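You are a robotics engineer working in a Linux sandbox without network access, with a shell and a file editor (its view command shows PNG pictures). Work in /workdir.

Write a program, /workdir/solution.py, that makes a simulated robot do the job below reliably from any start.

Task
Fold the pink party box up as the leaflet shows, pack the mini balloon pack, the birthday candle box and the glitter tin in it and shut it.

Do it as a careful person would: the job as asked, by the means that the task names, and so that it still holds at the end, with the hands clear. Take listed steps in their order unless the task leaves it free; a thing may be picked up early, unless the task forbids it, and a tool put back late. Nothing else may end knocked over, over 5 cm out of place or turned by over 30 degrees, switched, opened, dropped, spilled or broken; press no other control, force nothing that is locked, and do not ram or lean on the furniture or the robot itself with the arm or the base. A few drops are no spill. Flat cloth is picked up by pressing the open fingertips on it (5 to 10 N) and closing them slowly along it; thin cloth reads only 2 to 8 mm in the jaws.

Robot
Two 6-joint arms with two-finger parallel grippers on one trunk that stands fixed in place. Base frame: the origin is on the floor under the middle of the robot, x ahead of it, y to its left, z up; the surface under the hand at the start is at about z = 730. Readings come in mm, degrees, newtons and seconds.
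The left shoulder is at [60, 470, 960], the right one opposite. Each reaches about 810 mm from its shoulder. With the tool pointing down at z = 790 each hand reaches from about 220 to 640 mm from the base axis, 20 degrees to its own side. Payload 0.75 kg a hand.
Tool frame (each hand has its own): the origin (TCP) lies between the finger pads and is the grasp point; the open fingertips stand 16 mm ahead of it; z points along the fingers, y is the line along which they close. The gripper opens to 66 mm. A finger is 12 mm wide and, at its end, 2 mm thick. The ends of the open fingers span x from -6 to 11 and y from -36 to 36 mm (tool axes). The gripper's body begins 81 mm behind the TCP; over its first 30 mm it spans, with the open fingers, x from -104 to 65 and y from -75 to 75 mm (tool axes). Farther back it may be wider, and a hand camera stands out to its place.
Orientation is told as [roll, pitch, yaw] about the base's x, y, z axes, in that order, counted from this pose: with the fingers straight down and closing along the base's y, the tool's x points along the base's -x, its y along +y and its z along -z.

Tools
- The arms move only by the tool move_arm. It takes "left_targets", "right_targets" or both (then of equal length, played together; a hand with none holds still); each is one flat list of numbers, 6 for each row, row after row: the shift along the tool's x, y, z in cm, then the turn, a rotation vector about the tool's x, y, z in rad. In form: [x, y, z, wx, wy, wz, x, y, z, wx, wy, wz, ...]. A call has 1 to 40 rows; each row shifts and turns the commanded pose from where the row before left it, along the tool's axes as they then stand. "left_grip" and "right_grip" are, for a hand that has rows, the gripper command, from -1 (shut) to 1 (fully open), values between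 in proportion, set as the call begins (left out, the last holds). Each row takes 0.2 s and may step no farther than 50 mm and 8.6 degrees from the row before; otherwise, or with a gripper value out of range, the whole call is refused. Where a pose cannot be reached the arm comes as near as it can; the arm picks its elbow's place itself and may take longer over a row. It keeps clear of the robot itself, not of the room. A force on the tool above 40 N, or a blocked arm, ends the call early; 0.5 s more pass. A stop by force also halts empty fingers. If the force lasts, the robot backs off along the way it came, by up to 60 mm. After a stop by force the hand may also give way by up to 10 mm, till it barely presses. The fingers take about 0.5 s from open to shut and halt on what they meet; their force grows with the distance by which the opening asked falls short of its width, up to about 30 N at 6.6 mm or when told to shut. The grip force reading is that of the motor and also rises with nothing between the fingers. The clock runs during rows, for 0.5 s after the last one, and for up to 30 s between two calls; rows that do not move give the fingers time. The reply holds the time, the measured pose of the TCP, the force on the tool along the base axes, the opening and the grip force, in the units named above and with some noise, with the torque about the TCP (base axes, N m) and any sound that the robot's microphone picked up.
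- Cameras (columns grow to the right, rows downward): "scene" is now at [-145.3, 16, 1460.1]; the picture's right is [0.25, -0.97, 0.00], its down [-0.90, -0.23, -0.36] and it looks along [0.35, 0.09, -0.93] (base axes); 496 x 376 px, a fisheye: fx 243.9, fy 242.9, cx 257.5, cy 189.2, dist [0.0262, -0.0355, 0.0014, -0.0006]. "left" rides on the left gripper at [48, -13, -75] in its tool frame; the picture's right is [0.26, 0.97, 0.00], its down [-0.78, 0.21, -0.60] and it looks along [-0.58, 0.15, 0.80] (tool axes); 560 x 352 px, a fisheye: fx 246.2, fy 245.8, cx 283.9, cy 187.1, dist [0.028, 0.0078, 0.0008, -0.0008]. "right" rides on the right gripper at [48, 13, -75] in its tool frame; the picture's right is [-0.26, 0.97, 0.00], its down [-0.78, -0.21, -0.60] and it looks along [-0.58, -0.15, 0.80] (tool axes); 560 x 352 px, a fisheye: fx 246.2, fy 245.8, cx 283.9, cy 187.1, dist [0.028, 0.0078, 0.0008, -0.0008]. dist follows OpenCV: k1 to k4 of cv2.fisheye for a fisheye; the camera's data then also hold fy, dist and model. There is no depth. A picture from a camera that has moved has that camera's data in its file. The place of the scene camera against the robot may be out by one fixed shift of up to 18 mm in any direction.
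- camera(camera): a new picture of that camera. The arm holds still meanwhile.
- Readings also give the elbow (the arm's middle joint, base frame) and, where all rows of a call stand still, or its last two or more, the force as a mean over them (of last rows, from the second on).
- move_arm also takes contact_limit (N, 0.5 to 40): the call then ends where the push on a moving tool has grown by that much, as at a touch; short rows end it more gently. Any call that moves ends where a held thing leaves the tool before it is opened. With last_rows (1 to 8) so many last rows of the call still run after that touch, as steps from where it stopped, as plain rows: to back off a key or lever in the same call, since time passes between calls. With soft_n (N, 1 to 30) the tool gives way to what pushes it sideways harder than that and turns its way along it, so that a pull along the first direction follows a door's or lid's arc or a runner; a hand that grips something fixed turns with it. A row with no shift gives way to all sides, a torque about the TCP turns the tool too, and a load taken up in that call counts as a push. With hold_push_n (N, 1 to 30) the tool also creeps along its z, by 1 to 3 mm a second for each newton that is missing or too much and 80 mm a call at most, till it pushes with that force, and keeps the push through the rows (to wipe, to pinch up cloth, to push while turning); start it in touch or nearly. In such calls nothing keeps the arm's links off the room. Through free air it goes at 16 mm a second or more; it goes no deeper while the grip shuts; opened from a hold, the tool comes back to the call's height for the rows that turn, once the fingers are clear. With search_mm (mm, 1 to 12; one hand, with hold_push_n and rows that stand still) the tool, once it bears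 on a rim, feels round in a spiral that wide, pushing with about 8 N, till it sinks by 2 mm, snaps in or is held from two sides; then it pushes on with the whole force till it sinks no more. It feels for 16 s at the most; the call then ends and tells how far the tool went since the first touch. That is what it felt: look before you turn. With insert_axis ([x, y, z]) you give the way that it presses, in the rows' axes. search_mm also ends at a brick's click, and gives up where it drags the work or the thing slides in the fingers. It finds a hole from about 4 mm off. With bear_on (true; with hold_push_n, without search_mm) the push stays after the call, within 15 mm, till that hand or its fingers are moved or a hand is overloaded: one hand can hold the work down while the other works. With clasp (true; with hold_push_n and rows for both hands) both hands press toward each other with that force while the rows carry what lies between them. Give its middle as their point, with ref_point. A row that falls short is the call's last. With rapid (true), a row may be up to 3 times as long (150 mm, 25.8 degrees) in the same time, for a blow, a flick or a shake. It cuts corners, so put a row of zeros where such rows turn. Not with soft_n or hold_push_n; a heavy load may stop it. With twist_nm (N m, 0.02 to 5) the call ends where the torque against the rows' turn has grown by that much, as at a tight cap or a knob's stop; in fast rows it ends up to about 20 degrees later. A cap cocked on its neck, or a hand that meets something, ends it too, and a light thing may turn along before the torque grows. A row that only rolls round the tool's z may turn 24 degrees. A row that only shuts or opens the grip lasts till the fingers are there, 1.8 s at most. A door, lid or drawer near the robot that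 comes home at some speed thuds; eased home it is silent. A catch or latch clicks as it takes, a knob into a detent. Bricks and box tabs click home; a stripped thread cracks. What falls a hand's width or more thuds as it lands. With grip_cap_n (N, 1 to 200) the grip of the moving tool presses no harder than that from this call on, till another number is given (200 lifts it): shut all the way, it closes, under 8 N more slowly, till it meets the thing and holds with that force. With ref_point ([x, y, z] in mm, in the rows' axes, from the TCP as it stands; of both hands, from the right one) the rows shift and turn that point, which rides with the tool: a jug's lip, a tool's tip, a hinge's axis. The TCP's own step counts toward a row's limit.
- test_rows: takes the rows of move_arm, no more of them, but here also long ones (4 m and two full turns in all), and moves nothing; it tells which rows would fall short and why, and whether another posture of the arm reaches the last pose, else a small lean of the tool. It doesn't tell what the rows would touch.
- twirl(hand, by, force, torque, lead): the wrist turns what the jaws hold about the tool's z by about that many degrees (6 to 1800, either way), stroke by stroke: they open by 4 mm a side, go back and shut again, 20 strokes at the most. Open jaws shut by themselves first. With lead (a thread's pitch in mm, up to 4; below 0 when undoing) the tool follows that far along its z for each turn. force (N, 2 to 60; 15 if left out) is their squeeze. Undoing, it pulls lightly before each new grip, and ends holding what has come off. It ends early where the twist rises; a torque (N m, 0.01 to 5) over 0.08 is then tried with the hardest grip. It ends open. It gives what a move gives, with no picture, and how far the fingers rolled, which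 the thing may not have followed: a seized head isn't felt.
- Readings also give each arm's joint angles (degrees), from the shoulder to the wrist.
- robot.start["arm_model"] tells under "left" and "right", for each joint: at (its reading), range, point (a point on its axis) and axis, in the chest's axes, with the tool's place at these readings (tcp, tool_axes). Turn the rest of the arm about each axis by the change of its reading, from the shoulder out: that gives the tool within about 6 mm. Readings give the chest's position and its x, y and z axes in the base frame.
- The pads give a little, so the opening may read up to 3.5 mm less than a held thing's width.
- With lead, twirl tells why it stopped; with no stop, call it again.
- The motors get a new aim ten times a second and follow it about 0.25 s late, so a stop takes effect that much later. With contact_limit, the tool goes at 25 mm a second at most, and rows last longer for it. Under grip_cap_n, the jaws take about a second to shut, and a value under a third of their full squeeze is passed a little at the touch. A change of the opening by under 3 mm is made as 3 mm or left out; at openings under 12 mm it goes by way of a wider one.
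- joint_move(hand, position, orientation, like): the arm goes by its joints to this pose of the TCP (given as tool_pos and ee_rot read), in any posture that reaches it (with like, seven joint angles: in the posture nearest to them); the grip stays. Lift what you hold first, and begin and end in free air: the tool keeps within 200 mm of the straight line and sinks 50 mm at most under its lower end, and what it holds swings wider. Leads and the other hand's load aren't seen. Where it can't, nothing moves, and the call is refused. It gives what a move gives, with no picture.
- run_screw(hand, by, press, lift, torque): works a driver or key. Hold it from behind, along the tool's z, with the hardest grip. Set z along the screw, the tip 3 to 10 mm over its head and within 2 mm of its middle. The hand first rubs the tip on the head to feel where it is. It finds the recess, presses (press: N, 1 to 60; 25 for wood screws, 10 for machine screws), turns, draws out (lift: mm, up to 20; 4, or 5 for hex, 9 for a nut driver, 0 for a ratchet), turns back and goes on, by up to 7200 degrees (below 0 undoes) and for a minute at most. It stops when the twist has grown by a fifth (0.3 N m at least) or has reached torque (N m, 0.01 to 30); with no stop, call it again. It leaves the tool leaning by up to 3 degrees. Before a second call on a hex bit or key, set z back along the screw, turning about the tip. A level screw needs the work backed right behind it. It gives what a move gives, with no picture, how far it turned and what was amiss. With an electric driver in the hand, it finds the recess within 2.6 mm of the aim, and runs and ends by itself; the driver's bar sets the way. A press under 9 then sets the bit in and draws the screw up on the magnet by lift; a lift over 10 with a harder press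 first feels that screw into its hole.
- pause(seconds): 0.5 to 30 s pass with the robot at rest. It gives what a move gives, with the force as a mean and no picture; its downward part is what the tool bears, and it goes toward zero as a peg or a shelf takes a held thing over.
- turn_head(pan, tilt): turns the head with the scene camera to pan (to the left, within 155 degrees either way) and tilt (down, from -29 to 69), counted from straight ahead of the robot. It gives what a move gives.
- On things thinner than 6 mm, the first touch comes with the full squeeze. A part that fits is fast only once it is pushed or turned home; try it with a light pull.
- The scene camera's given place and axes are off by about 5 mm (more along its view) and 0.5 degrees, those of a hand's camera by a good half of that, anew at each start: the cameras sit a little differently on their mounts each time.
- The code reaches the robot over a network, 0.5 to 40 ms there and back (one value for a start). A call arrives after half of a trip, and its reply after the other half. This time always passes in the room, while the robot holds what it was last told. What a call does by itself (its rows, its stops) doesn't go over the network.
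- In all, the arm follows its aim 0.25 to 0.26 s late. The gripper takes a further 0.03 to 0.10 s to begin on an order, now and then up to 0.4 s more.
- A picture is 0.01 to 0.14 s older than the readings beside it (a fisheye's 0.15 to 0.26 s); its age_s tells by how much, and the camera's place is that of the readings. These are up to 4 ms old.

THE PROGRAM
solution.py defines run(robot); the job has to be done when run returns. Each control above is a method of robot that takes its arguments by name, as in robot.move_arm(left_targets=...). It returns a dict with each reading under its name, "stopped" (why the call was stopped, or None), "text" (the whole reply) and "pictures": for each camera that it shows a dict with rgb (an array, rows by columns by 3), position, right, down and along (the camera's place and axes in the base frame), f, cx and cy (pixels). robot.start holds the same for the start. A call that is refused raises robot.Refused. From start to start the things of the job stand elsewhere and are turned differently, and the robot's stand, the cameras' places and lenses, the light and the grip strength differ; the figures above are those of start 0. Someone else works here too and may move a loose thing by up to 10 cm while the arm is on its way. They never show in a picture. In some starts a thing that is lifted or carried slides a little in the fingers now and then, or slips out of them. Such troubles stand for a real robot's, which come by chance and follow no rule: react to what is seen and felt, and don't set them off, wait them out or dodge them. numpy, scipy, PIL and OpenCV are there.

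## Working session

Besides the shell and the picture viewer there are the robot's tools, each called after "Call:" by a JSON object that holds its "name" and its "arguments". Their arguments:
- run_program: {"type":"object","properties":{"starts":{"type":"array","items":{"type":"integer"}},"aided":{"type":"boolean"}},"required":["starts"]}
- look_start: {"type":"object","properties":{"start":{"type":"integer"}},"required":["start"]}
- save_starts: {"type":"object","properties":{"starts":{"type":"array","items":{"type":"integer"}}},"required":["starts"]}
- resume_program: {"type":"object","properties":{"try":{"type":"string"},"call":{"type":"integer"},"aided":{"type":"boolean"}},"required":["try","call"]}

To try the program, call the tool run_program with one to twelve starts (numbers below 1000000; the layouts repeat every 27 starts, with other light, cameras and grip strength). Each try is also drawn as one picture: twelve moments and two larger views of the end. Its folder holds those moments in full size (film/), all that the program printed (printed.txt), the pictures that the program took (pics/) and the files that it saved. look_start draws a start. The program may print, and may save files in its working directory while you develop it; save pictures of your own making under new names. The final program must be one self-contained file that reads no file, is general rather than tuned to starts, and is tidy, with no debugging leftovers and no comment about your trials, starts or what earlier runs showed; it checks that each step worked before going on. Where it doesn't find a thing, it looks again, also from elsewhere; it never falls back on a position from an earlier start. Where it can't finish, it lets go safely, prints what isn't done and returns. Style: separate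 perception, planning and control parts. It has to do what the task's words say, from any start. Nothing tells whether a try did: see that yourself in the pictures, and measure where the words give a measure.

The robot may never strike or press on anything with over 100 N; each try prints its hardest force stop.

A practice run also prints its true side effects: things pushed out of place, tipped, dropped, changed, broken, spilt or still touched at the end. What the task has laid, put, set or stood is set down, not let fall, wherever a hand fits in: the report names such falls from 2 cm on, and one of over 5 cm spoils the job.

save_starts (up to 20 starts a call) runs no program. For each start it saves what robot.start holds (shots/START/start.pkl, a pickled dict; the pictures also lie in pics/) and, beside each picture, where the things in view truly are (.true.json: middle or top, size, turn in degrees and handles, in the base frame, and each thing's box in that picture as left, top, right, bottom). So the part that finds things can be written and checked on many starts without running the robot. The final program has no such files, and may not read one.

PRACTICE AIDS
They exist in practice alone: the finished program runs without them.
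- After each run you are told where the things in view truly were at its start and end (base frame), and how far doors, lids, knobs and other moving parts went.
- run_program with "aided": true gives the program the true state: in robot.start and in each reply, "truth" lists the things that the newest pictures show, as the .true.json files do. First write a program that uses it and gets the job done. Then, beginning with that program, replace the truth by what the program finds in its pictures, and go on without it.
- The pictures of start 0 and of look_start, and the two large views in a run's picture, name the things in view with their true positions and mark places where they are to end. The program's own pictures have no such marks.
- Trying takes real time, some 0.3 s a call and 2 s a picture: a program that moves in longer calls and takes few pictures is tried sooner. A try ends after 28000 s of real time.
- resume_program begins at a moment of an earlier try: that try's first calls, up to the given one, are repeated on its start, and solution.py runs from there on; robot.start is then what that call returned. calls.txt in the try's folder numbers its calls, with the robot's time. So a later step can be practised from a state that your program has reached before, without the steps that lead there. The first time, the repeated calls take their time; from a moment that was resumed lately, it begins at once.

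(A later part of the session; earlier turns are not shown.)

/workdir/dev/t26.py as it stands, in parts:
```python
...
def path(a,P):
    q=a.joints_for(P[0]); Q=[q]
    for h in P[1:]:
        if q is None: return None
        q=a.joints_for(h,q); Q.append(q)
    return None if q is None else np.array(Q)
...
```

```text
truly, at the end (base frame, mm): pink party box inside top [321.0, 110.0, 733.0], turned -90.0 degrees; goods board middle [384.0, -160.0, 734.0], turned -41.0 degrees; pink party box right wall top middle [317.0, 30.0, 787.0], turned to 81.0 degrees (shut 90.0, open 0.0); pink party box right outer wall middle [317.0, 27.0, 759.0], turned to 89.6 degrees (shut 90.0, open 0.0); pink party box right inner wall middle [317.0, 34.0, 761.0], turned to 98.2 degrees (shut 90.0, open 0.0); pink party box right lid wing middle [318.0, 41.0, 764.0], turned to 96.4 degrees (shut 90.0, open 0.0); pink party box left wall top middle [317.0, 191.0, 787.0], turned to 83.5 degrees (shut 90.0, open 0.0); pink party box left outer wall middle [317.0, 194.0, 759.0], turned to 89.5 degrees (shut 90.0, open 0.0); pink party box left inner wall middle [317.0, 187.0, 761.0], turned to 95.7 degrees (shut 90.0, open 0.0); pink party box left front ear middle [288.0, 190.0, 758.0], turned to 89.4 degrees (shut 90.0, open 0.0); pink party box lid middle [318.0, 110.0, 784.0], turned to 91.5 degrees (shut 90.0, open 0.0); pink party box back wall middle [368.0, 110.0, 759.0], turned to 91.1 degrees (shut 90.0, open 0.0); pink party box tuck flap middle [268.0, 110.0, 758.0], turned to 88.0 degrees (shut 90.0, open 0.0); pink party box front wall middle [265.0, 110.0, 759.0], turned to 89.3 degrees (shut 90.0, open 0.0); box leaflet middle [645.0, 578.0, 863.0], turned -73.0 degrees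; link plug middle [618.0, -14.0, 738.0], turned 166.0 degrees
truly, parts that move: pink party box back wall turns from 90 (shut) to 0 (open) degrees: -0 at the start, -0.4 to 136.3 on the way, 91.1 at the end; pink party box left back ear turns from 90 (shut) to 0 (open) degrees: 0 at the start, -2.6 to 143 on the way, 89.4 at the end; pink party box left outer wall turns from 90 (shut) to 0 (open) degrees: -0 at the start, -0.1 to 90.5 on the way, 89.5 at the end; pink party box front wall turns from 90 (shut) to 0 (open) degrees: 0 at the start, 0 to 138 on the way, 89.3 at the end; pink party box right back ear turns from 90 (shut) to 0 (open) degrees: 0 at the start, -1.4 to 140.9 on the way, 89.4 at the end; pink party box lid turns from 90 (shut) to 0 (open) degrees: -0 at the start, -1.5 to 91.5 on the way, 91.5 at the end; pink party box right outer wall turns from 90 (shut) to 0 (open) degrees: -0 at the start, -7.2 to 90.5 on the way, 89.6 at the end; pink party box left wall top turns from 90 (shut) to 0 (open) degrees: -0 at the start, -0 to 97.9 on the way, 83.5 at the end
Trouble in raising the front and back walls: stopped in row 1 (left hand): the force on the tool passed its limit at 40 N (the readings are from after the stop)
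The box is folded, packed and shut.

start 218: the program ran to its end; ended at 812 s after 515 calls; force stops 0; side effects: none; picture: runs/104_start218/film.png
truly, at the start (base frame, mm): pink party box middle [350.0, 254.0, 731.0], turned -94.0 degrees; mini balloon pack middle [300.0, -98.0, 747.0], turned 54.0 degrees; pink party box inside top [354.0, 253.0, 733.0], turned -94.0 degrees; birthday candle box middle [430.0, -207.0, 747.0], turned 47.0 degrees; glitter tin middle [365.0, -152.0, 747.0], turned 50.0 degrees; goods board middle [365.0, -152.0, 734.0], turned 50.0 degrees; pink party box right outer wall middle [343.0, 143.0, 731.0], turned to -0.0 degrees (shut 90.0, open 0.0); pink party box right wall top middle [341.0, 112.0, 731.0], turned to -0.0 degrees (shut 90.0, open 0.0); pink party box right front ear middle [266.0, 156.0, 731.0], turned to -0.0 degrees (shut 90.0, open 0.0); pink party box right inner wall middle [339.0, 82.0, 731.0], turned to -0.0 degrees (shut 90.0, open 0.0); pink party box right back ear middle [421.0, 147.0, 731.0], turned to 0.0 degrees (shut 90.0, open 0.0); pink party box front wall middle [271.0, 258.0, 731.0], turned to 0.0 degrees (shut 90.0, open 0.0); link plug middle [618.0, -14.0, 738.0], turned 166.0 degrees; link lead middle [640.0, -147.0, 733.0]; pink party box back wall middle [429.0, 249.0, 731.0], turned to -0.0 degrees (shut 90.0, open 0.0); pink party box right lid wing middle [501.0, 152.0, 731.0], turned to 0.0 degrees (shut 90.0, open 0.0)
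truly, at the end (base frame, mm): pink party box inside top [316.0, 104.0, 733.0], turned -89.0 degrees; goods board middle [365.0, -152.0, 734.0], turned 50.0 degrees; pink party box right wall top middle [313.0, 24.0, 787.0], turned to 82.6 degrees (shut 90.0, open 0.0); pink party box right outer wall middle [313.0, 20.0, 759.0], turned to 89.5 degrees (shut 90.0, open 0.0); pink party box right inner wall middle [313.0, 27.0, 761.0], turned to 96.6 degrees (shut 90.0, open 0.0); pink party box right lid wing middle [314.0, 34.0, 765.0], turned to 96.5 degrees (shut 90.0, open 0.0); pink party box left wall top middle [311.0, 184.0, 787.0], turned to 81.4 degrees (shut 90.0, open 0.0); pink party box left outer wall middle [311.0, 187.0, 759.0], turned to 89.5 degrees (shut 90.0, open 0.0); pink party box lid middle [313.0, 104.0, 784.0], turned to 91.3 degrees (shut 90.0, open 0.0); pink party box left inner wall middle [311.0, 180.0, 761.0], turned to 97.8 degrees (shut 90.0, open 0.0); pink party box left front ear middle [282.0, 184.0, 758.0], turned to 89.4 degrees (shut 90.0, open 0.0); pink party box back wall middle [363.0, 104.0, 759.0], turned to 91.2 degrees (shut 90.0, open 0.0); pink party box tuck flap middle [263.0, 103.0, 758.0], turned to 88.3 degrees (shut 90.0, open 0.0); pink party box front wall middle [260.0, 103.0, 759.0], turned to 89.2 degrees (shut 90.0, open 0.0); box leaflet middle [600.0, 625.0, 863.0], turned -97.0 degrees; link lead middle [640.0, -147.0, 733.0]
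truly, parts that move: pink party box right outer wall turns from 90 (shut) to 0 (open) degrees: -0 at the start, -6.3 to 90.5 on the way, 89.5 at the end; pink party box right wall top turns from 90 (shut) to 0 (open) degrees: -0 at the start, -1.9 to 99.4 on the way, 82.6 at the end; pink party box right front ear turns from 90 (shut) to 0 (open) degrees: -0 at the start, -5.2 to 134.3 on the way, 89.4 at the end; pink party box right inner wall turns from 90 (shut) to 0 (open) degrees: -0 at the start, -2.4 to 109.6 on the way, 96.6 at the end; pink party box right back ear turns from 90 (shut) to 0 (open) degrees: 0 at the start, -0.8 to 138 on the way, 89.4 at the end; pink party box front wall turns from 90 (shut) to 0 (open) degrees: 0 at the start, 0 to 138.5 on the way, 89.2 at the end; pink party box back wall turns from 90 (shut) to 0 (open) degrees: -0 at the start, -0.2 to 135.1 on the way, 91.2 at the end; pink party box right lid wing turns from 90 (shut) to 0 (open) degrees: 0 at the start, -9.7 to 163.6 on the way, 96.5 at the end
The box is folded, packed and shut.

start 219: the program ran to its end; ended at 795 s after 510 calls; force stops 0; side effects: none; picture: runs/104_start219/film.png
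truly, at the start (base frame, mm): pink party box middle [349.0, 233.0, 731.0], turned -81.0 degrees; mini balloon pack middle [282.0, -198.0, 747.0], turned 126.0 degrees; pink party box inside top [353.0, 234.0, 733.0], turned -81.0 degrees; birthday candle box middle [427.0, -109.0, 747.0], turned 119.0 degrees; glitter tin middle [355.0, -154.0, 747.0], turned 122.0 degrees; goods board middle [355.0, -154.0, 734.0], turned 122.0 degrees; pink party box right inner wall middle [376.0, 64.0, 731.0], turned to -0.0 degrees (shut 90.0, open 0.0); pink party box back wall middle [427.0, 246.0, 731.0], turned to -0.0 degrees (shut 90.0, open 0.0); pink party box right outer wall middle [366.0, 124.0, 731.0], turned to -0.0 degrees (shut 90.0, open 0.0); pink party box front wall middle [271.0, 221.0, 731.0], turned to 0.0 degrees (shut 90.0, open 0.0); pink party box right back ear middle [442.0, 145.0, 731.0], turned to 0.0 degrees (shut 90.0, open 0.0); pink party box right wall top middle [371.0, 93.0, 731.0], turned to -0.0 degrees (shut 90.0, open 0.0); pink party box right front ear middle [288.0, 120.0, 731.0], turned to -0.0 degrees (shut 90.0, open 0.0); pink party box left outer wall middle [331.0, 343.0, 731.0], turned to -0.0 degrees (shut 90.0, open 0.0); pink party box left back ear middle [409.0, 347.0, 731.0], turned to 0.0 degrees (shut 90.0, open 0.0); pink party box lid middle [503.0, 258.0, 731.0], turned to -0.0 degrees (shut 90.0, open 0.0)
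truly, at the end (base frame, mm): pink party box inside top [328.0, 105.0, 733.0], turned -90.0 degrees; goods board middle [355.0, -154.0, 734.0], turned 122.0 degrees; pink party box right wall top middle [324.0, 25.0, 787.0], turned to 89.5 degrees (shut 90.0, open 0.0); pink party box right outer wall middle [324.0, 21.0, 759.0], turned to 89.5 degrees (shut 90.0, open 0.0); pink party box right lid wing middle [325.0, 35.0, 764.0], turned to 95.6 degrees (shut 90.0, open 0.0); pink party box right inner wall middle [324.0, 28.0, 760.0], turned to 89.7 degrees (shut 90.0, open 0.0); pink party box left wall top middle [324.0, 185.0, 787.0], turned to 81.8 degrees (shut 90.0, open 0.0); pink party box left outer wall middle [324.0, 188.0, 759.0], turned to 89.5 degrees (shut 90.0, open 0.0); pink party box lid middle [324.0, 105.0, 784.0], turned to 91.3 degrees (shut 90.0, open 0.0); pink party box left inner wall middle [324.0, 181.0, 761.0], turned to 97.4 degrees (shut 90.0, open 0.0); pink party box left front ear middle [294.0, 185.0, 758.0], turned to 89.4 degrees (shut 90.0, open 0.0); pink party box back wall middle [375.0, 105.0, 759.0], turned to 91.3 degrees (shut 90.0, open 0.0); pink party box tuck flap middle [275.0, 105.0, 758.0], turned to 88.3 degrees (shut 90.0, open 0.0); pink party box front wall middle [272.0, 105.0, 759.0], turned to 89.1 degrees (shut 90.0, open 0.0); link lead middle [640.0, -147.0, 733.0]; link plug middle [618.0, -14.0, 738.0], turned 166.0 degrees
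truly, parts that move: pink party box right inner wall turns from 90 (shut) to 0 (open) degrees: -0 at the start, -3.9 to 109.7 on the way, 89.7 at the end; pink party box back wall turns from 90 (shut) to 0 (open) degrees: -0 at the start, -0.1 to 135 on the way, 91.3 at the end; pink party box right outer wall turns from 90 (shut) to 0 (open) degrees: -0 at the start, -6.2 to 90.5 on the way, 89.5 at the end; pink party box front wall turns from 90 (shut) to 0 (open) degrees: 0 at the start, 0 to 138.9 on the way, 89.1 at the end; pink party box right back ear turns from 90 (shut) to 0 (open) degrees: 0 at the start, -0.7 to 138.8 on the way, 89.4 at the end; pink party box right wall top turns from 90 (shut) to 0 (open) degrees: -0 at the start, -0.1 to 99.5 on the way, 89.5 at the end; pink party box right front ear turns from 90 (shut) to 0 (open) degrees: -0 at the start, -5.9 to 139.7 on the way, 89.4 at the end; pink party box left outer wall turns from 90 (shut) to 0 (open) degrees: -0 at the start, -0.2 to 90.5 on the way, 89.5 at the end
The box is folded, packed and shut.

start 220: the program ran to its end; ended at 827 s after 511 calls; force stops 0; side effects: none; picture: runs/104_start220/film.png
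truly, at the start (base frame, mm): pink party box middle [366.0, 293.0, 731.0], turned -107.0 degrees; mini balloon pack middle [505.0, -31.0, 747.0], turned -20.0 degrees; pink party box inside top [370.0, 292.0, 733.0], turned -107.0 degrees; birthday candle box middle [435.0, -185.0, 747.0], turned -27.0 degrees; glitter tin middle [470.0, -108.0, 747.0], turned -24.0 degrees; goods board middle [470.0, -108.0, 734.0], turned -24.0 degrees; pink party box back wall middle [442.0, 270.0, 731.0], turned to -0.0 degrees (shut 90.0, open 0.0); pink party box left back ear middle [470.0, 368.0, 731.0], turned to 0.0 degrees (shut 90.0, open 0.0); pink party box left outer wall middle [399.0, 399.0, 731.0], turned to -0.0 degrees (shut 90.0, open 0.0); pink party box lid middle [516.0, 247.0, 731.0], turned to -0.0 degrees (shut 90.0, open 0.0); pink party box left lid wing middle [543.0, 335.0, 731.0], turned to 0.0 degrees (shut 90.0, open 0.0); pink party box left wall top middle [408.0, 428.0, 731.0], turned to -0.0 degrees (shut 90.0, open 0.0); pink party box right back ear middle [411.0, 172.0, 731.0], turned to 0.0 degrees (shut 90.0, open 0.0); pink party box left inner wall middle [416.0, 457.0, 731.0], turned to -0.0 degrees (shut 90.0, open 0.0); pink party box front wall middle [291.0, 316.0, 731.0], turned to 0.0 degrees (shut 90.0, open 0.0); pink party box left front ear middle [322.0, 413.0, 731.0], turned to -0.0 degrees (shut 90.0, open 0.0)
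truly, at the end (base frame, mm): pink party box inside top [327.0, 113.0, 733.0], turned -89.0 degrees; pink party box right wall top middle [324.0, 32.0, 787.0], turned to 83.6 degrees (shut 90.0, open 0.0); pink party box right outer wall middle [324.0, 29.0, 759.0], turned to 89.5 degrees (shut 90.0, open 0.0); pink party box right inner wall middle [324.0, 36.0, 761.0], turned to 95.6 degrees (shut 90.0, open 0.0); goods board middle [470.0, -108.0, 734.0], turned -24.0 degrees; pink party box right lid wing middle [325.0, 43.0, 764.0], turned to 95.8 degrees (shut 90.0, open 0.0); pink party box left wall top middle [321.0, 193.0, 787.0], turned to 84.3 degrees (shut 90.0, open 0.0); pink party box left outer wall middle [321.0, 196.0, 759.0], turned to 89.5 degrees (shut 90.0, open 0.0); pink party box left inner wall middle [321.0, 189.0, 760.0], turned to 94.9 degrees (shut 90.0, open 0.0); pink party box left front ear middle [292.0, 192.0, 758.0], turned to 89.4 degrees (shut 90.0, open 0.0); pink party box lid middle [323.0, 113.0, 784.0], turned to 91.3 degrees (shut 90.0, open 0.0); pink party box back wall middle [374.0, 113.0, 759.0], turned to 91.2 degrees (shut 90.0, open 0.0); pink party box tuck flap middle [274.0, 112.0, 758.0], turned to 88.2 degrees (shut 90.0, open 0.0); pink party box front wall middle [271.0, 112.0, 759.0], turned to 89.2 degrees (shut 90.0, open 0.0)
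truly, parts that move: pink party box back wall turns from 90 (shut) to 0 (open) degrees: -0 at the start, -0.2 to 136.3 on the way, 91.2 at the end; pink party box left back ear turns from 90 (shut) to 0 (open) degrees: 0 at the start, -2.1 to 142.7 on the way, 89.4 at the end; pink party box left outer wall turns from 90 (shut) to 0 (open) degrees: -0 at the start, -0.1 to 90.5 on the way, 89.5 at the end; pink party box lid turns from 90 (shut) to 0 (open) degrees: -0 at the start, -1.6 to 91.4 on the way, 91.3 at the end; pink party box left lid wing turns from 90 (shut) to 0 (open) degrees: 0 at the start, -1.4 to 165.1 on the way, 98 at the end; pink party box left wall top turns from 90 (shut) to 0 (open) degrees: -0 at the start, -0 to 99.3 on the way, 84.3 at the end; pink party box right back ear turns from 90 (shut) to 0 (open) degrees: 0 at the start, -1.4 to 139 on the way, 89.8 at the end; pink party box left inner wall turns from 90 (shut) to 0 (open) degrees: -0 at the start, -2.5 to 109.7 on the way, 94.9 at the end
The box is folded, packed and shut.

start 221: the program ran to its end; ended at 830 s after 519 calls; force stops 0; side effects: none; picture: runs/104_start221/film.png
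truly, at the start (base frame, mm): pink party box middle [470.0, 286.0, 731.0], turned -87.0 degrees; mini balloon pack middle [491.0, -233.0, 747.0], turned 162.0 degrees; pink party box inside top [474.0, 286.0, 733.0], turned -87.0 degrees; birthday candle box middle [555.0, -76.0, 747.0], turned 155.0 degrees; glitter tin middle [523.0, -154.0, 747.0], turned 158.0 degrees; pink party box right front ear middle [398.0, 180.0, 731.0], turned to -0.0 degrees (shut 90.0, open 0.0); pink party box front wall middle [391.0, 282.0, 731.0], turned to 0.0 degrees (shut 90.0, open 0.0); pink party box right outer wall middle [476.0, 175.0, 731.0], turned to -0.0 degrees (shut 90.0, open 0.0); goods board middle [523.0, -154.0, 734.0], turned 158.0 degrees; pink party box right wall top middle [478.0, 145.0, 731.0], turned to -0.0 degrees (shut 90.0, open 0.0); pink party box right inner wall middle [479.0, 115.0, 731.0], turned to -0.0 degrees (shut 90.0, open 0.0); pink party box left front ear middle [387.0, 384.0, 731.0], turned to -0.0 degrees (shut 90.0, open 0.0); pink party box right back ear middle [553.0, 188.0, 731.0], turned to 0.0 degrees (shut 90.0, open 0.0); pink party box back wall middle [549.0, 291.0, 731.0], turned to -0.0 degrees (shut 90.0, open 0.0); pink party box left outer wall middle [464.0, 397.0, 731.0], turned to -0.0 degrees (shut 90.0, open 0.0); pink party box left wall top middle [462.0, 428.0, 731.0], turned to -0.0 degrees (shut 90.0, open 0.0)
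truly, at the end (base frame, mm): pink party box inside top [318.0, 101.0, 733.0], turned -89.0 degrees; pink party box right wall top middle [316.0, 21.0, 787.0], turned to 82.0 degrees (shut 90.0, open 0.0); pink party box right outer wall middle [316.0, 18.0, 759.0], turned to 89.5 degrees (shut 90.0, open 0.0); pink party box right inner wall middle [316.0, 25.0, 761.0], turned to 97.2 degrees (shut 90.0, open 0.0); pink party box right lid wing middle [316.0, 32.0, 764.0], turned to 96.6 degrees (shut 90.0, open 0.0); pink party box left wall top middle [313.0, 182.0, 787.0], turned to 83.5 degrees (shut 90.0, open 0.0); goods board middle [523.0, -154.0, 734.0], turned 158.0 degrees; pink party box lid middle [315.0, 101.0, 784.0], turned to 91.5 degrees (shut 90.0, open 0.0); pink party box left outer wall middle [313.0, 185.0, 759.0], turned to 89.5 degrees (shut 90.0, open 0.0); pink party box left inner wall middle [313.0, 178.0, 761.0], turned to 95.7 degrees (shut 90.0, open 0.0); pink party box left front ear middle [283.0, 181.0, 758.0], turned to 89.4 degrees (shut 90.0, open 0.0); pink party box back wall middle [365.0, 102.0, 759.0], turned to 91.1 degrees (shut 90.0, open 0.0); pink party box tuck flap middle [266.0, 101.0, 758.0], turned to 88.0 degrees (shut 90.0, open 0.0); pink party box front wall middle [263.0, 100.0, 759.0], turned to 89.4 degrees (shut 90.0, open 0.0)
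truly, parts that move: pink party box right front ear turns from 90 (shut) to 0 (open) degrees: -0 at the start, -5.1 to 140.5 on the way, 89.4 at the end; pink party box front wall turns from 90 (shut) to 0 (open) degrees: 0 at the start, 0 to 138.5 on the way, 89.4 at the end; pink party box right outer wall turns from 90 (shut) to 0 (open) degrees: -0 at the start, -7.6 to 90.5 on the way, 89.5 at the end; pink party box right wall top turns from 90 (shut) to 0 (open) degrees: -0 at the start, -1.2 to 99.4 on the way, 82 at the end; pink party box right inner wall turns from 90 (shut) to 0 (open) degrees: -0 at the start, -3.7 to 108.9 on the way, 97.2 at the end; pink party box left front ear turns from 90 (shut) to 0 (open) degrees: -0 at the start, -5.1 to 140.1 on the way, 89.4 at the end; pink party box right back ear turns from 90 (shut) to 0 (open) degrees: 0 at the start, -1.2 to 141.4 on the way, 89.4 at the end; pink party box back wall turns from 90 (shut) to 0 (open) degrees: -0 at the start, -0.5 to 135.8 on the way, 91.1 at the end
The box is folded, packed and shut.

start 222: the program ran to its end; ended at 817 s after 509 calls; force stops 0; side effects: none; picture: runs/104_start222/film.png
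truly, at the start (base frame, mm): pink party box middle [409.0, 228.0, 731.0], turned -74.0 degrees; mini balloon pack middle [515.0, -153.0, 747.0], turned -86.0 degrees; pink party box inside top [413.0, 229.0, 733.0], turned -74.0 degrees; birthday candle box middle [345.0, -153.0, 747.0], turned -93.0 degrees; glitter tin middle [430.0, -153.0, 747.0], turned -90.0 degrees; goods board middle [430.0, -153.0, 734.0], turned -90.0 degrees; pink party box front wall middle [333.0, 206.0, 731.0], turned to 0.0 degrees (shut 90.0, open 0.0); pink party box right front ear middle [362.0, 108.0, 731.0], turned to -0.0 degrees (shut 90.0, open 0.0); pink party box right outer wall middle [439.0, 121.0, 731.0], turned to -0.0 degrees (shut 90.0, open 0.0); pink party box left front ear middle [306.0, 305.0, 731.0], turned to -0.0 degrees (shut 90.0, open 0.0); pink party box right wall top middle [447.0, 91.0, 731.0], turned to -0.0 degrees (shut 90.0, open 0.0); pink party box right inner wall middle [456.0, 62.0, 731.0], turned to -0.0 degrees (shut 90.0, open 0.0); pink party box left outer wall middle [379.0, 334.0, 731.0], turned to -0.0 degrees (shut 90.0, open 0.0); pink party box back wall middle [485.0, 249.0, 731.0], turned to -0.0 degrees (shut 90.0, open 0.0); pink party box right back ear middle [511.0, 150.0, 731.0], turned to 0.0 degrees (shut 90.0, open 0.0); pink party box left wall top middle [370.0, 364.0, 731.0], turned to -0.0 degrees (shut 90.0, open 0.0)
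truly, at the end (base frame, mm): pink party box inside top [322.0, 108.0, 733.0], turned -90.0 degrees; pink party box right wall top middle [317.0, 28.0, 787.0], turned to 82.0 degrees (shut 90.0, open 0.0); goods board middle [430.0, -153.0, 734.0], turned -90.0 degrees; pink party box right outer wall middle [317.0, 24.0, 759.0], turned to 89.5 degrees (shut 90.0, open 0.0); pink party box right inner wall middle [317.0, 31.0, 761.0], turned to 97.2 degrees (shut 90.0, open 0.0); pink party box right lid wing middle [318.0, 37.0, 764.0], turned to 93.7 degrees (shut 90.0, open 0.0); pink party box left wall top middle [318.0, 188.0, 787.0], turned to 83.3 degrees (shut 90.0, open 0.0); pink party box left outer wall middle [318.0, 191.0, 759.0], turned to 89.5 degrees (shut 90.0, open 0.0); pink party box left inner wall middle [318.0, 184.0, 761.0], turned to 95.9 degrees (shut 90.0, open 0.0); pink party box lid middle [318.0, 108.0, 784.0], turned to 91.3 degrees (shut 90.0, open 0.0); pink party box left front ear middle [289.0, 188.0, 758.0], turned to 89.4 degrees (shut 90.0, open 0.0); pink party box back wall middle [369.0, 108.0, 759.0], turned to 91.3 degrees (shut 90.0, open 0.0); pink party box tuck flap middle [269.0, 108.0, 758.0], turned to 88.3 degrees (shut 90.0, open 0.0); pink party box front wall middle [266.0, 108.0, 759.0], turned to 89.1 degrees (shut 90.0, open 0.0)
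truly, parts that move: pink party box front wall turns from 90 (shut) to 0 (open) degrees: 0 at the start, 0 to 138.3 on the way, 89.1 at the end; pink party box right front ear turns from 90 (shut) to 0 (open) degrees: -0 at the start, -4.9 to 136 on the way, 89.4 at the end; pink party box right outer wall turns from 90 (shut) to 0 (open) degrees: -0 at the start, -5.5 to 90.5 on the way, 89.5 at the end; pink party box left front ear turns from 90 (shut) to 0 (open) degrees: -0 at the start, -4.9 to 140 on the way, 89.4 at the end; pink party box right wall top turns from 90 (shut) to 0 (open) degrees: -0 at the start, -2.3 to 99.4 on the way, 82 at the end; pink party box right inner wall turns from 90 (shut) to 0 (open) degrees: -0 at the start, -3 to 109.8 on the way, 97.2 at the end; pink party box left outer wall turns from 90 (shut) to 0 (open) degrees: -0 at the start, -0.2 to 90.5 on the way, 89.5 at the end; pink party box back wall turns from 90 (shut) to 0 (open) degrees: -0 at the start, -0.1 to 135.8 on the way, 91.3 at the end
The box is folded, packed and shut.

start 223: the program ran to its end; ended at 869 s after 527 calls; force stops 1, the hardest at 40 N; side effects: none; picture: runs/104_start223/film.png
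truly, at the start (base frame, mm): pink party box middle [351.0, 246.0, 731.0], turned -106.0 degrees; mini balloon pack middle [405.0, -82.0, 747.0], turned -24.0 degrees; pink party box inside top [355.0, 245.0, 733.0], turned -106.0 degrees; birthday candle box middle [326.0, -233.0, 747.0], turned -31.0 degrees; glitter tin middle [366.0, -158.0, 747.0], turned -28.0 degrees; goods board middle [366.0, -158.0, 734.0], turned -28.0 degrees; pink party box back wall middle [427.0, 224.0, 731.0], turned to -0.0 degrees (shut 90.0, open 0.0); pink party box left back ear middle [454.0, 323.0, 731.0], turned to 0.0 degrees (shut 90.0, open 0.0); pink party box left outer wall middle [382.0, 353.0, 731.0], turned to -0.0 degrees (shut 90.0, open 0.0); pink party box front wall middle [275.0, 268.0, 731.0], turned to 0.0 degrees (shut 90.0, open 0.0); pink party box left wall top middle [390.0, 382.0, 731.0], turned to -0.0 degrees (shut 90.0, open 0.0); pink party box right inner wall middle [303.0, 81.0, 731.0], turned to -0.0 degrees (shut 90.0, open 0.0); pink party box lid middle [501.0, 202.0, 731.0], turned to -0.0 degrees (shut 90.0, open 0.0); pink party box left front ear middle [305.0, 366.0, 731.0], turned to -0.0 degrees (shut 90.0, open 0.0); pink party box left lid wing middle [527.0, 291.0, 731.0], turned to 0.0 degrees (shut 90.0, open 0.0); pink party box right back ear middle [397.0, 126.0, 731.0], turned to 0.0 degrees (shut 90.0, open 0.0)
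truly, at the end (base frame, mm): pink party box inside top [325.0, 112.0, 733.0], turned -89.0 degrees; goods board middle [366.0, -158.0, 734.0], turned -28.0 degrees; pink party box right wall top middle [323.0, 32.0, 787.0], turned to 82.3 degrees (shut 90.0, open 0.0); pink party box right outer wall middle [323.0, 29.0, 759.0], turned to 89.5 degrees (shut 90.0, open 0.0); pink party box right inner wall middle [323.0, 36.0, 761.0], turned to 96.9 degrees (shut 90.0, open 0.0); pink party box right lid wing middle [323.0, 43.0, 764.0], turned to 96.3 degrees (shut 90.0, open 0.0); pink party box left wall top middle [320.0, 193.0, 787.0], turned to 83.2 degrees (shut 90.0, open 0.0); pink party box left outer wall middle [320.0, 196.0, 759.0], turned to 89.5 degrees (shut 90.0, open 0.0); pink party box left inner wall middle [320.0, 189.0, 761.0], turned to 96.0 degrees (shut 90.0, open 0.0); pink party box left front ear middle [291.0, 192.0, 758.0], turned to 89.4 degrees (shut 90.0, open 0.0); pink party box lid middle [322.0, 112.0, 784.0], turned to 91.3 degrees (shut 90.0, open 0.0); pink party box back wall middle [372.0, 113.0, 759.0], turned to 91.2 degrees (shut 90.0, open 0.0); pink party box tuck flap middle [273.0, 112.0, 758.0], turned to 88.2 degrees (shut 90.0, open 0.0); pink party box front wall middle [270.0, 112.0, 759.0], turned to 89.2 degrees (shut 90.0, open 0.0); box leaflet middle [659.0, 543.0, 863.0], turned -97.0 degrees; link lead middle [640.0, -147.0, 733.0]
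truly, parts that move: pink party box back wall turns from 90 (shut) to 0 (open) degrees: -0 at the start, -0.3 to 135.1 on the way, 91.2 at the end; pink party box left back ear turns from 90 (shut) to 0 (open) degrees: 0 at the start, -1.9 to 140.8 on the way, 89.4 at the end; pink party box left outer wall turns from 90 (shut) to 0 (open) degrees: -0 at the start, -0.2 to 90.5 on the way, 89.5 at the end; pink party box front wall turns from 90 (shut) to 0 (open) degrees: 0 at the start, 0 to 138.2 on the way, 89.2 at the end; pink party box left wall top turns from 90 (shut) to 0 (open) degrees: -0 at the start, -0.2 to 99.3 on the way, 83.2 at the end; pink party box right inner wall turns from 90 (shut) to 0 (open) degrees: -0 at the start, -3.2 to 109.9 on the way, 96.9 at the end; pink party box lid turns from 90 (shut) to 0 (open) degrees: -0 at the start, -1.8 to 91.4 on the way, 91.3 at the end; pink party box left front ear turns from 90 (shut) to 0 (open) degrees: -0 at the start, -4.7 to 139.1 on the way, 89.4 at the end
Trouble in raising the front and back walls: stopped in row 11 (left hand): the force on the tool passed its limit at 40 N (the readings are from after the stop)
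The box is folded, packed and shut.
```

```bash
cd /workdir && md5sum solution.py old/solution_104.py && python3 dev/inbox.py 104 && ls -la v/inbox.png && cat dev/inbox.py && ls
```

```text
7c82e4542edf36209e52a4cbdce568a5  solution.py
7c82e4542edf36209e52a4cbdce568a5  old/solution_104.py
-rw-r--r-- 1 agent agent 2249432 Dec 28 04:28 v/inbox.png
"""inbox.py RUN : for each start the right camera's pictures near the end of packing, and the run's last scene -> v/inbox_*.png"""
import sys,glob,os,re,cv2,numpy as np
rows=[]
for d in sorted(glob.glob('/workdir/runs/%s_start*'%sys.argv[1])):
    fs=sorted(glob.glob(d+'/pics/*.png'))
    def counts(f):
        im=cv2.imread(f).astype(np.float32); b,g,r=im.transpose(2,0,1); t=r+g+b+40
        return ((g-r>0.06*t)&(g-b>0.07*t)).sum()
    rights=[f for f in fs if f.endswith('right.png')]
    # the look into the box after the tin is the right picture that comes just before the first left picture after packing
    names=[os.path.basename(f) for f in fs]
    best=None
    run=0
    for i,n in enumerate(names):
        if 'left' in n:
            if run>=12: best=[f for f in fs[:i] if f.endswith('right.png')][-1]
            run=0
        else: run+=1
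    a=cv2.imread(best); cv2.putText(a,d.split('_')[-1]+' '+os.path.basename(best),(5,20),0,.7,(255,255,255),2)
    rows.append(cv2.resize(a,None,fx=.8,fy=.8,interpolation=cv2.INTER_AREA))
while len(rows)%3: rows.append(0*rows[0])
cv2.imwrite('/workdir/v/inbox.png',np.vstack([np.hstack(rows[i:i+3]) for i in range(0,len(rows),3)]))
dev
dry.sh
final
log.pkl
old
pics
runs
shots
solution.py
src
start0
v
```

View /workdir/v/inbox.png

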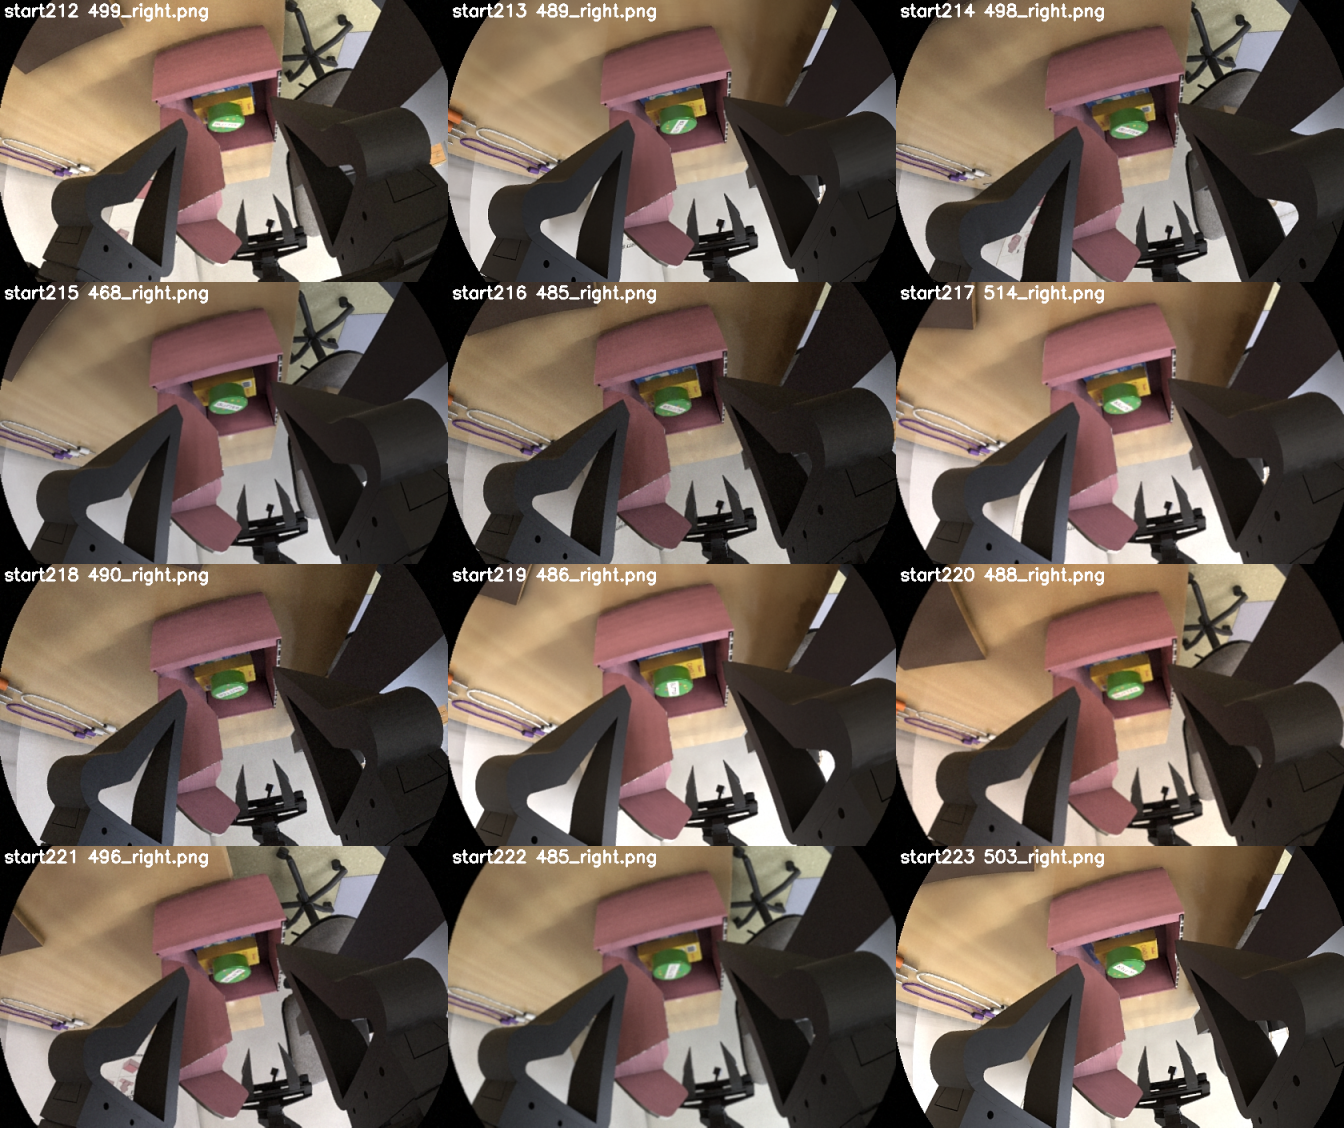

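```bash
cd /workdir && ls -d runs/1[01]*_start* && for d in $(ls -d runs/1[01]*_start21[2-9] runs/1[01]*_start22[0-3] 2>/dev/null); do echo "== $d"; ls $d; cat $d/printed.txt | head -30; done | head -250
```

```text
runs/100_start140
runs/100_start210
runs/100_start211
runs/101_start130
runs/101_start211
runs/102_start203
runs/103_start123
runs/103_start136
runs/103_start203
runs/103_start210
runs/104_start212
runs/104_start213
runs/104_start214
runs/104_start215
runs/104_start216
runs/104_start217
runs/104_start218
runs/104_start219
runs/104_start220
runs/104_start221
runs/104_start222
runs/104_start223
== runs/104_start212
calls.txt
film
film.png
pics
printed.txt
solution.py
The box is folded, packed and shut.
== runs/104_start213
calls.txt
film
film.png
pics
printed.txt
solution.py
The box is folded, packed and shut.
== runs/104_start214
calls.txt
film
film.png
pics
printed.txt
solution.py
The box is folded, packed and shut.
== runs/104_start215
calls.txt
film
film.png
pics
printed.txt
solution.py
The box is folded, packed and shut.
== runs/104_start216
calls.txt
film
film.png
pics
printed.txt
solution.py
The box is folded, packed and shut.
== runs/104_start217
calls.txt
film
film.png
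pics
printed.txt
solution.py
Trouble in raising the front and back walls: stopped in row 1 (left hand): the force on the tool passed its limit at 40 N (the readings are from after the stop)
The box is folded, packed and shut.
== runs/104_start218
calls.txt
film
film.png
pics
printed.txt
solution.py
The box is folded, packed and shut.
== runs/104_start219
calls.txt
film
film.png
pics
printed.txt
solution.py
The box is folded, packed and shut.
== runs/104_start220
calls.txt
film
film.png
pics
printed.txt
solution.py
The box is folded, packed and shut.
== runs/104_start221
calls.txt
film
film.png
pics
printed.txt
solution.py
The box is folded, packed and shut.
== runs/104_start222
calls.txt
film
film.png
pics
printed.txt
solution.py
The box is folded, packed and shut.
== runs/104_start223
calls.txt
film
film.png
pics
printed.txt
solution.py
Trouble in raising the front and back walls: stopped in row 11 (left hand): the force on the tool passed its limit at 40 N (the readings are from after the stop)
The box is folded, packed and shut.
```

```bash
cd /workdir && cat > dev/balloon_sheet.py <<'EOF'
import sys,glob,os,cv2,numpy as np
rows=[];ends=[]
for d in sorted(glob.glob('/workdir/runs/%s_start*'%sys.argv[1])):
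    best=(0,None,None)
    for f in sorted(glob.glob(d+'/pics/*right.png')):
        im=cv2.imread(f); b,g,r=im.astype(np.float32).transpose(2,0,1); t=r+g+b+40
        blue=((b-r>0.14*t)&(b-g>0.05*t)).astype(np.uint8)
        pink=((r-g>0.10*t)&(b>g-0.03*t)&(r>b))
        blue=cv2.morphologyEx(blue,cv2.MORPH_CLOSE,np.ones((9,9),np.uint8))
        n,lab,st,c=cv2.connectedComponentsWithStats(blue)
        for i in range(1,n):
            if st[i,4]<150: continue
            m=(lab==i).astype(np.uint8)
            ring=(cv2.dilate(m,np.ones((31,31),np.uint8))>0)&~(cv2.dilate(m,np.ones((15,15),np.uint8))>0)
            fr=pink[ring].mean()
            if fr>0.65 and st[i,4]>best[0]: best=(st[i,4],f,c[i])
    a=cv2.imread(best[1]) if best[1] else np.zeros((352,560,3),np.uint8)
    cv2.putText(a,d.split('_')[-1]+' '+os.path.basename(best[1] or 'none'),(5,20),0,.7,(255,255,255),2)
    rows.append(cv2.resize(a,None,fx=.8,fy=.8,interpolation=cv2.INTER_AREA))
    fl=sorted(glob.glob(d+'/film/*'))
    e=cv2.imread(fl[-1]); e=cv2.resize(e,(448,int(448*e.shape[0]/e.shape[1])),interpolation=cv2.INTER_AREA)
    cv2.putText(e,d.split('_')[-1]+' '+os.path.basename(fl[-1]),(5,40),0,.5,(255,255,255),2)
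    ends.append(e)
for name,r in (('balloon',rows),('ends',ends)):
    cv2.imwrite('/workdir/v/%s104.png'%name,np.vstack([np.hstack(r[i:i+3]) for i in range(0,len(r),3)]))
EOF
python3 dev/balloon_sheet.py 104; ls runs/104_start212/film; ls -la v/balloon104.png v/ends104.png
```

```text
00_0s.png
01_83s.png
02_167s.png
03_275s.png
04_356s.png
05_439s.png
06_506s.png
07_639s.png
08_673s.png
09_716s.png
10_767s.png
11_826s.png
-rw-r--r-- 1 agent agent 2166965 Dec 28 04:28 v/balloon104.png
-rw-r--r-- 1 agent agent 1525109 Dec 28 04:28 v/ends104.png
```

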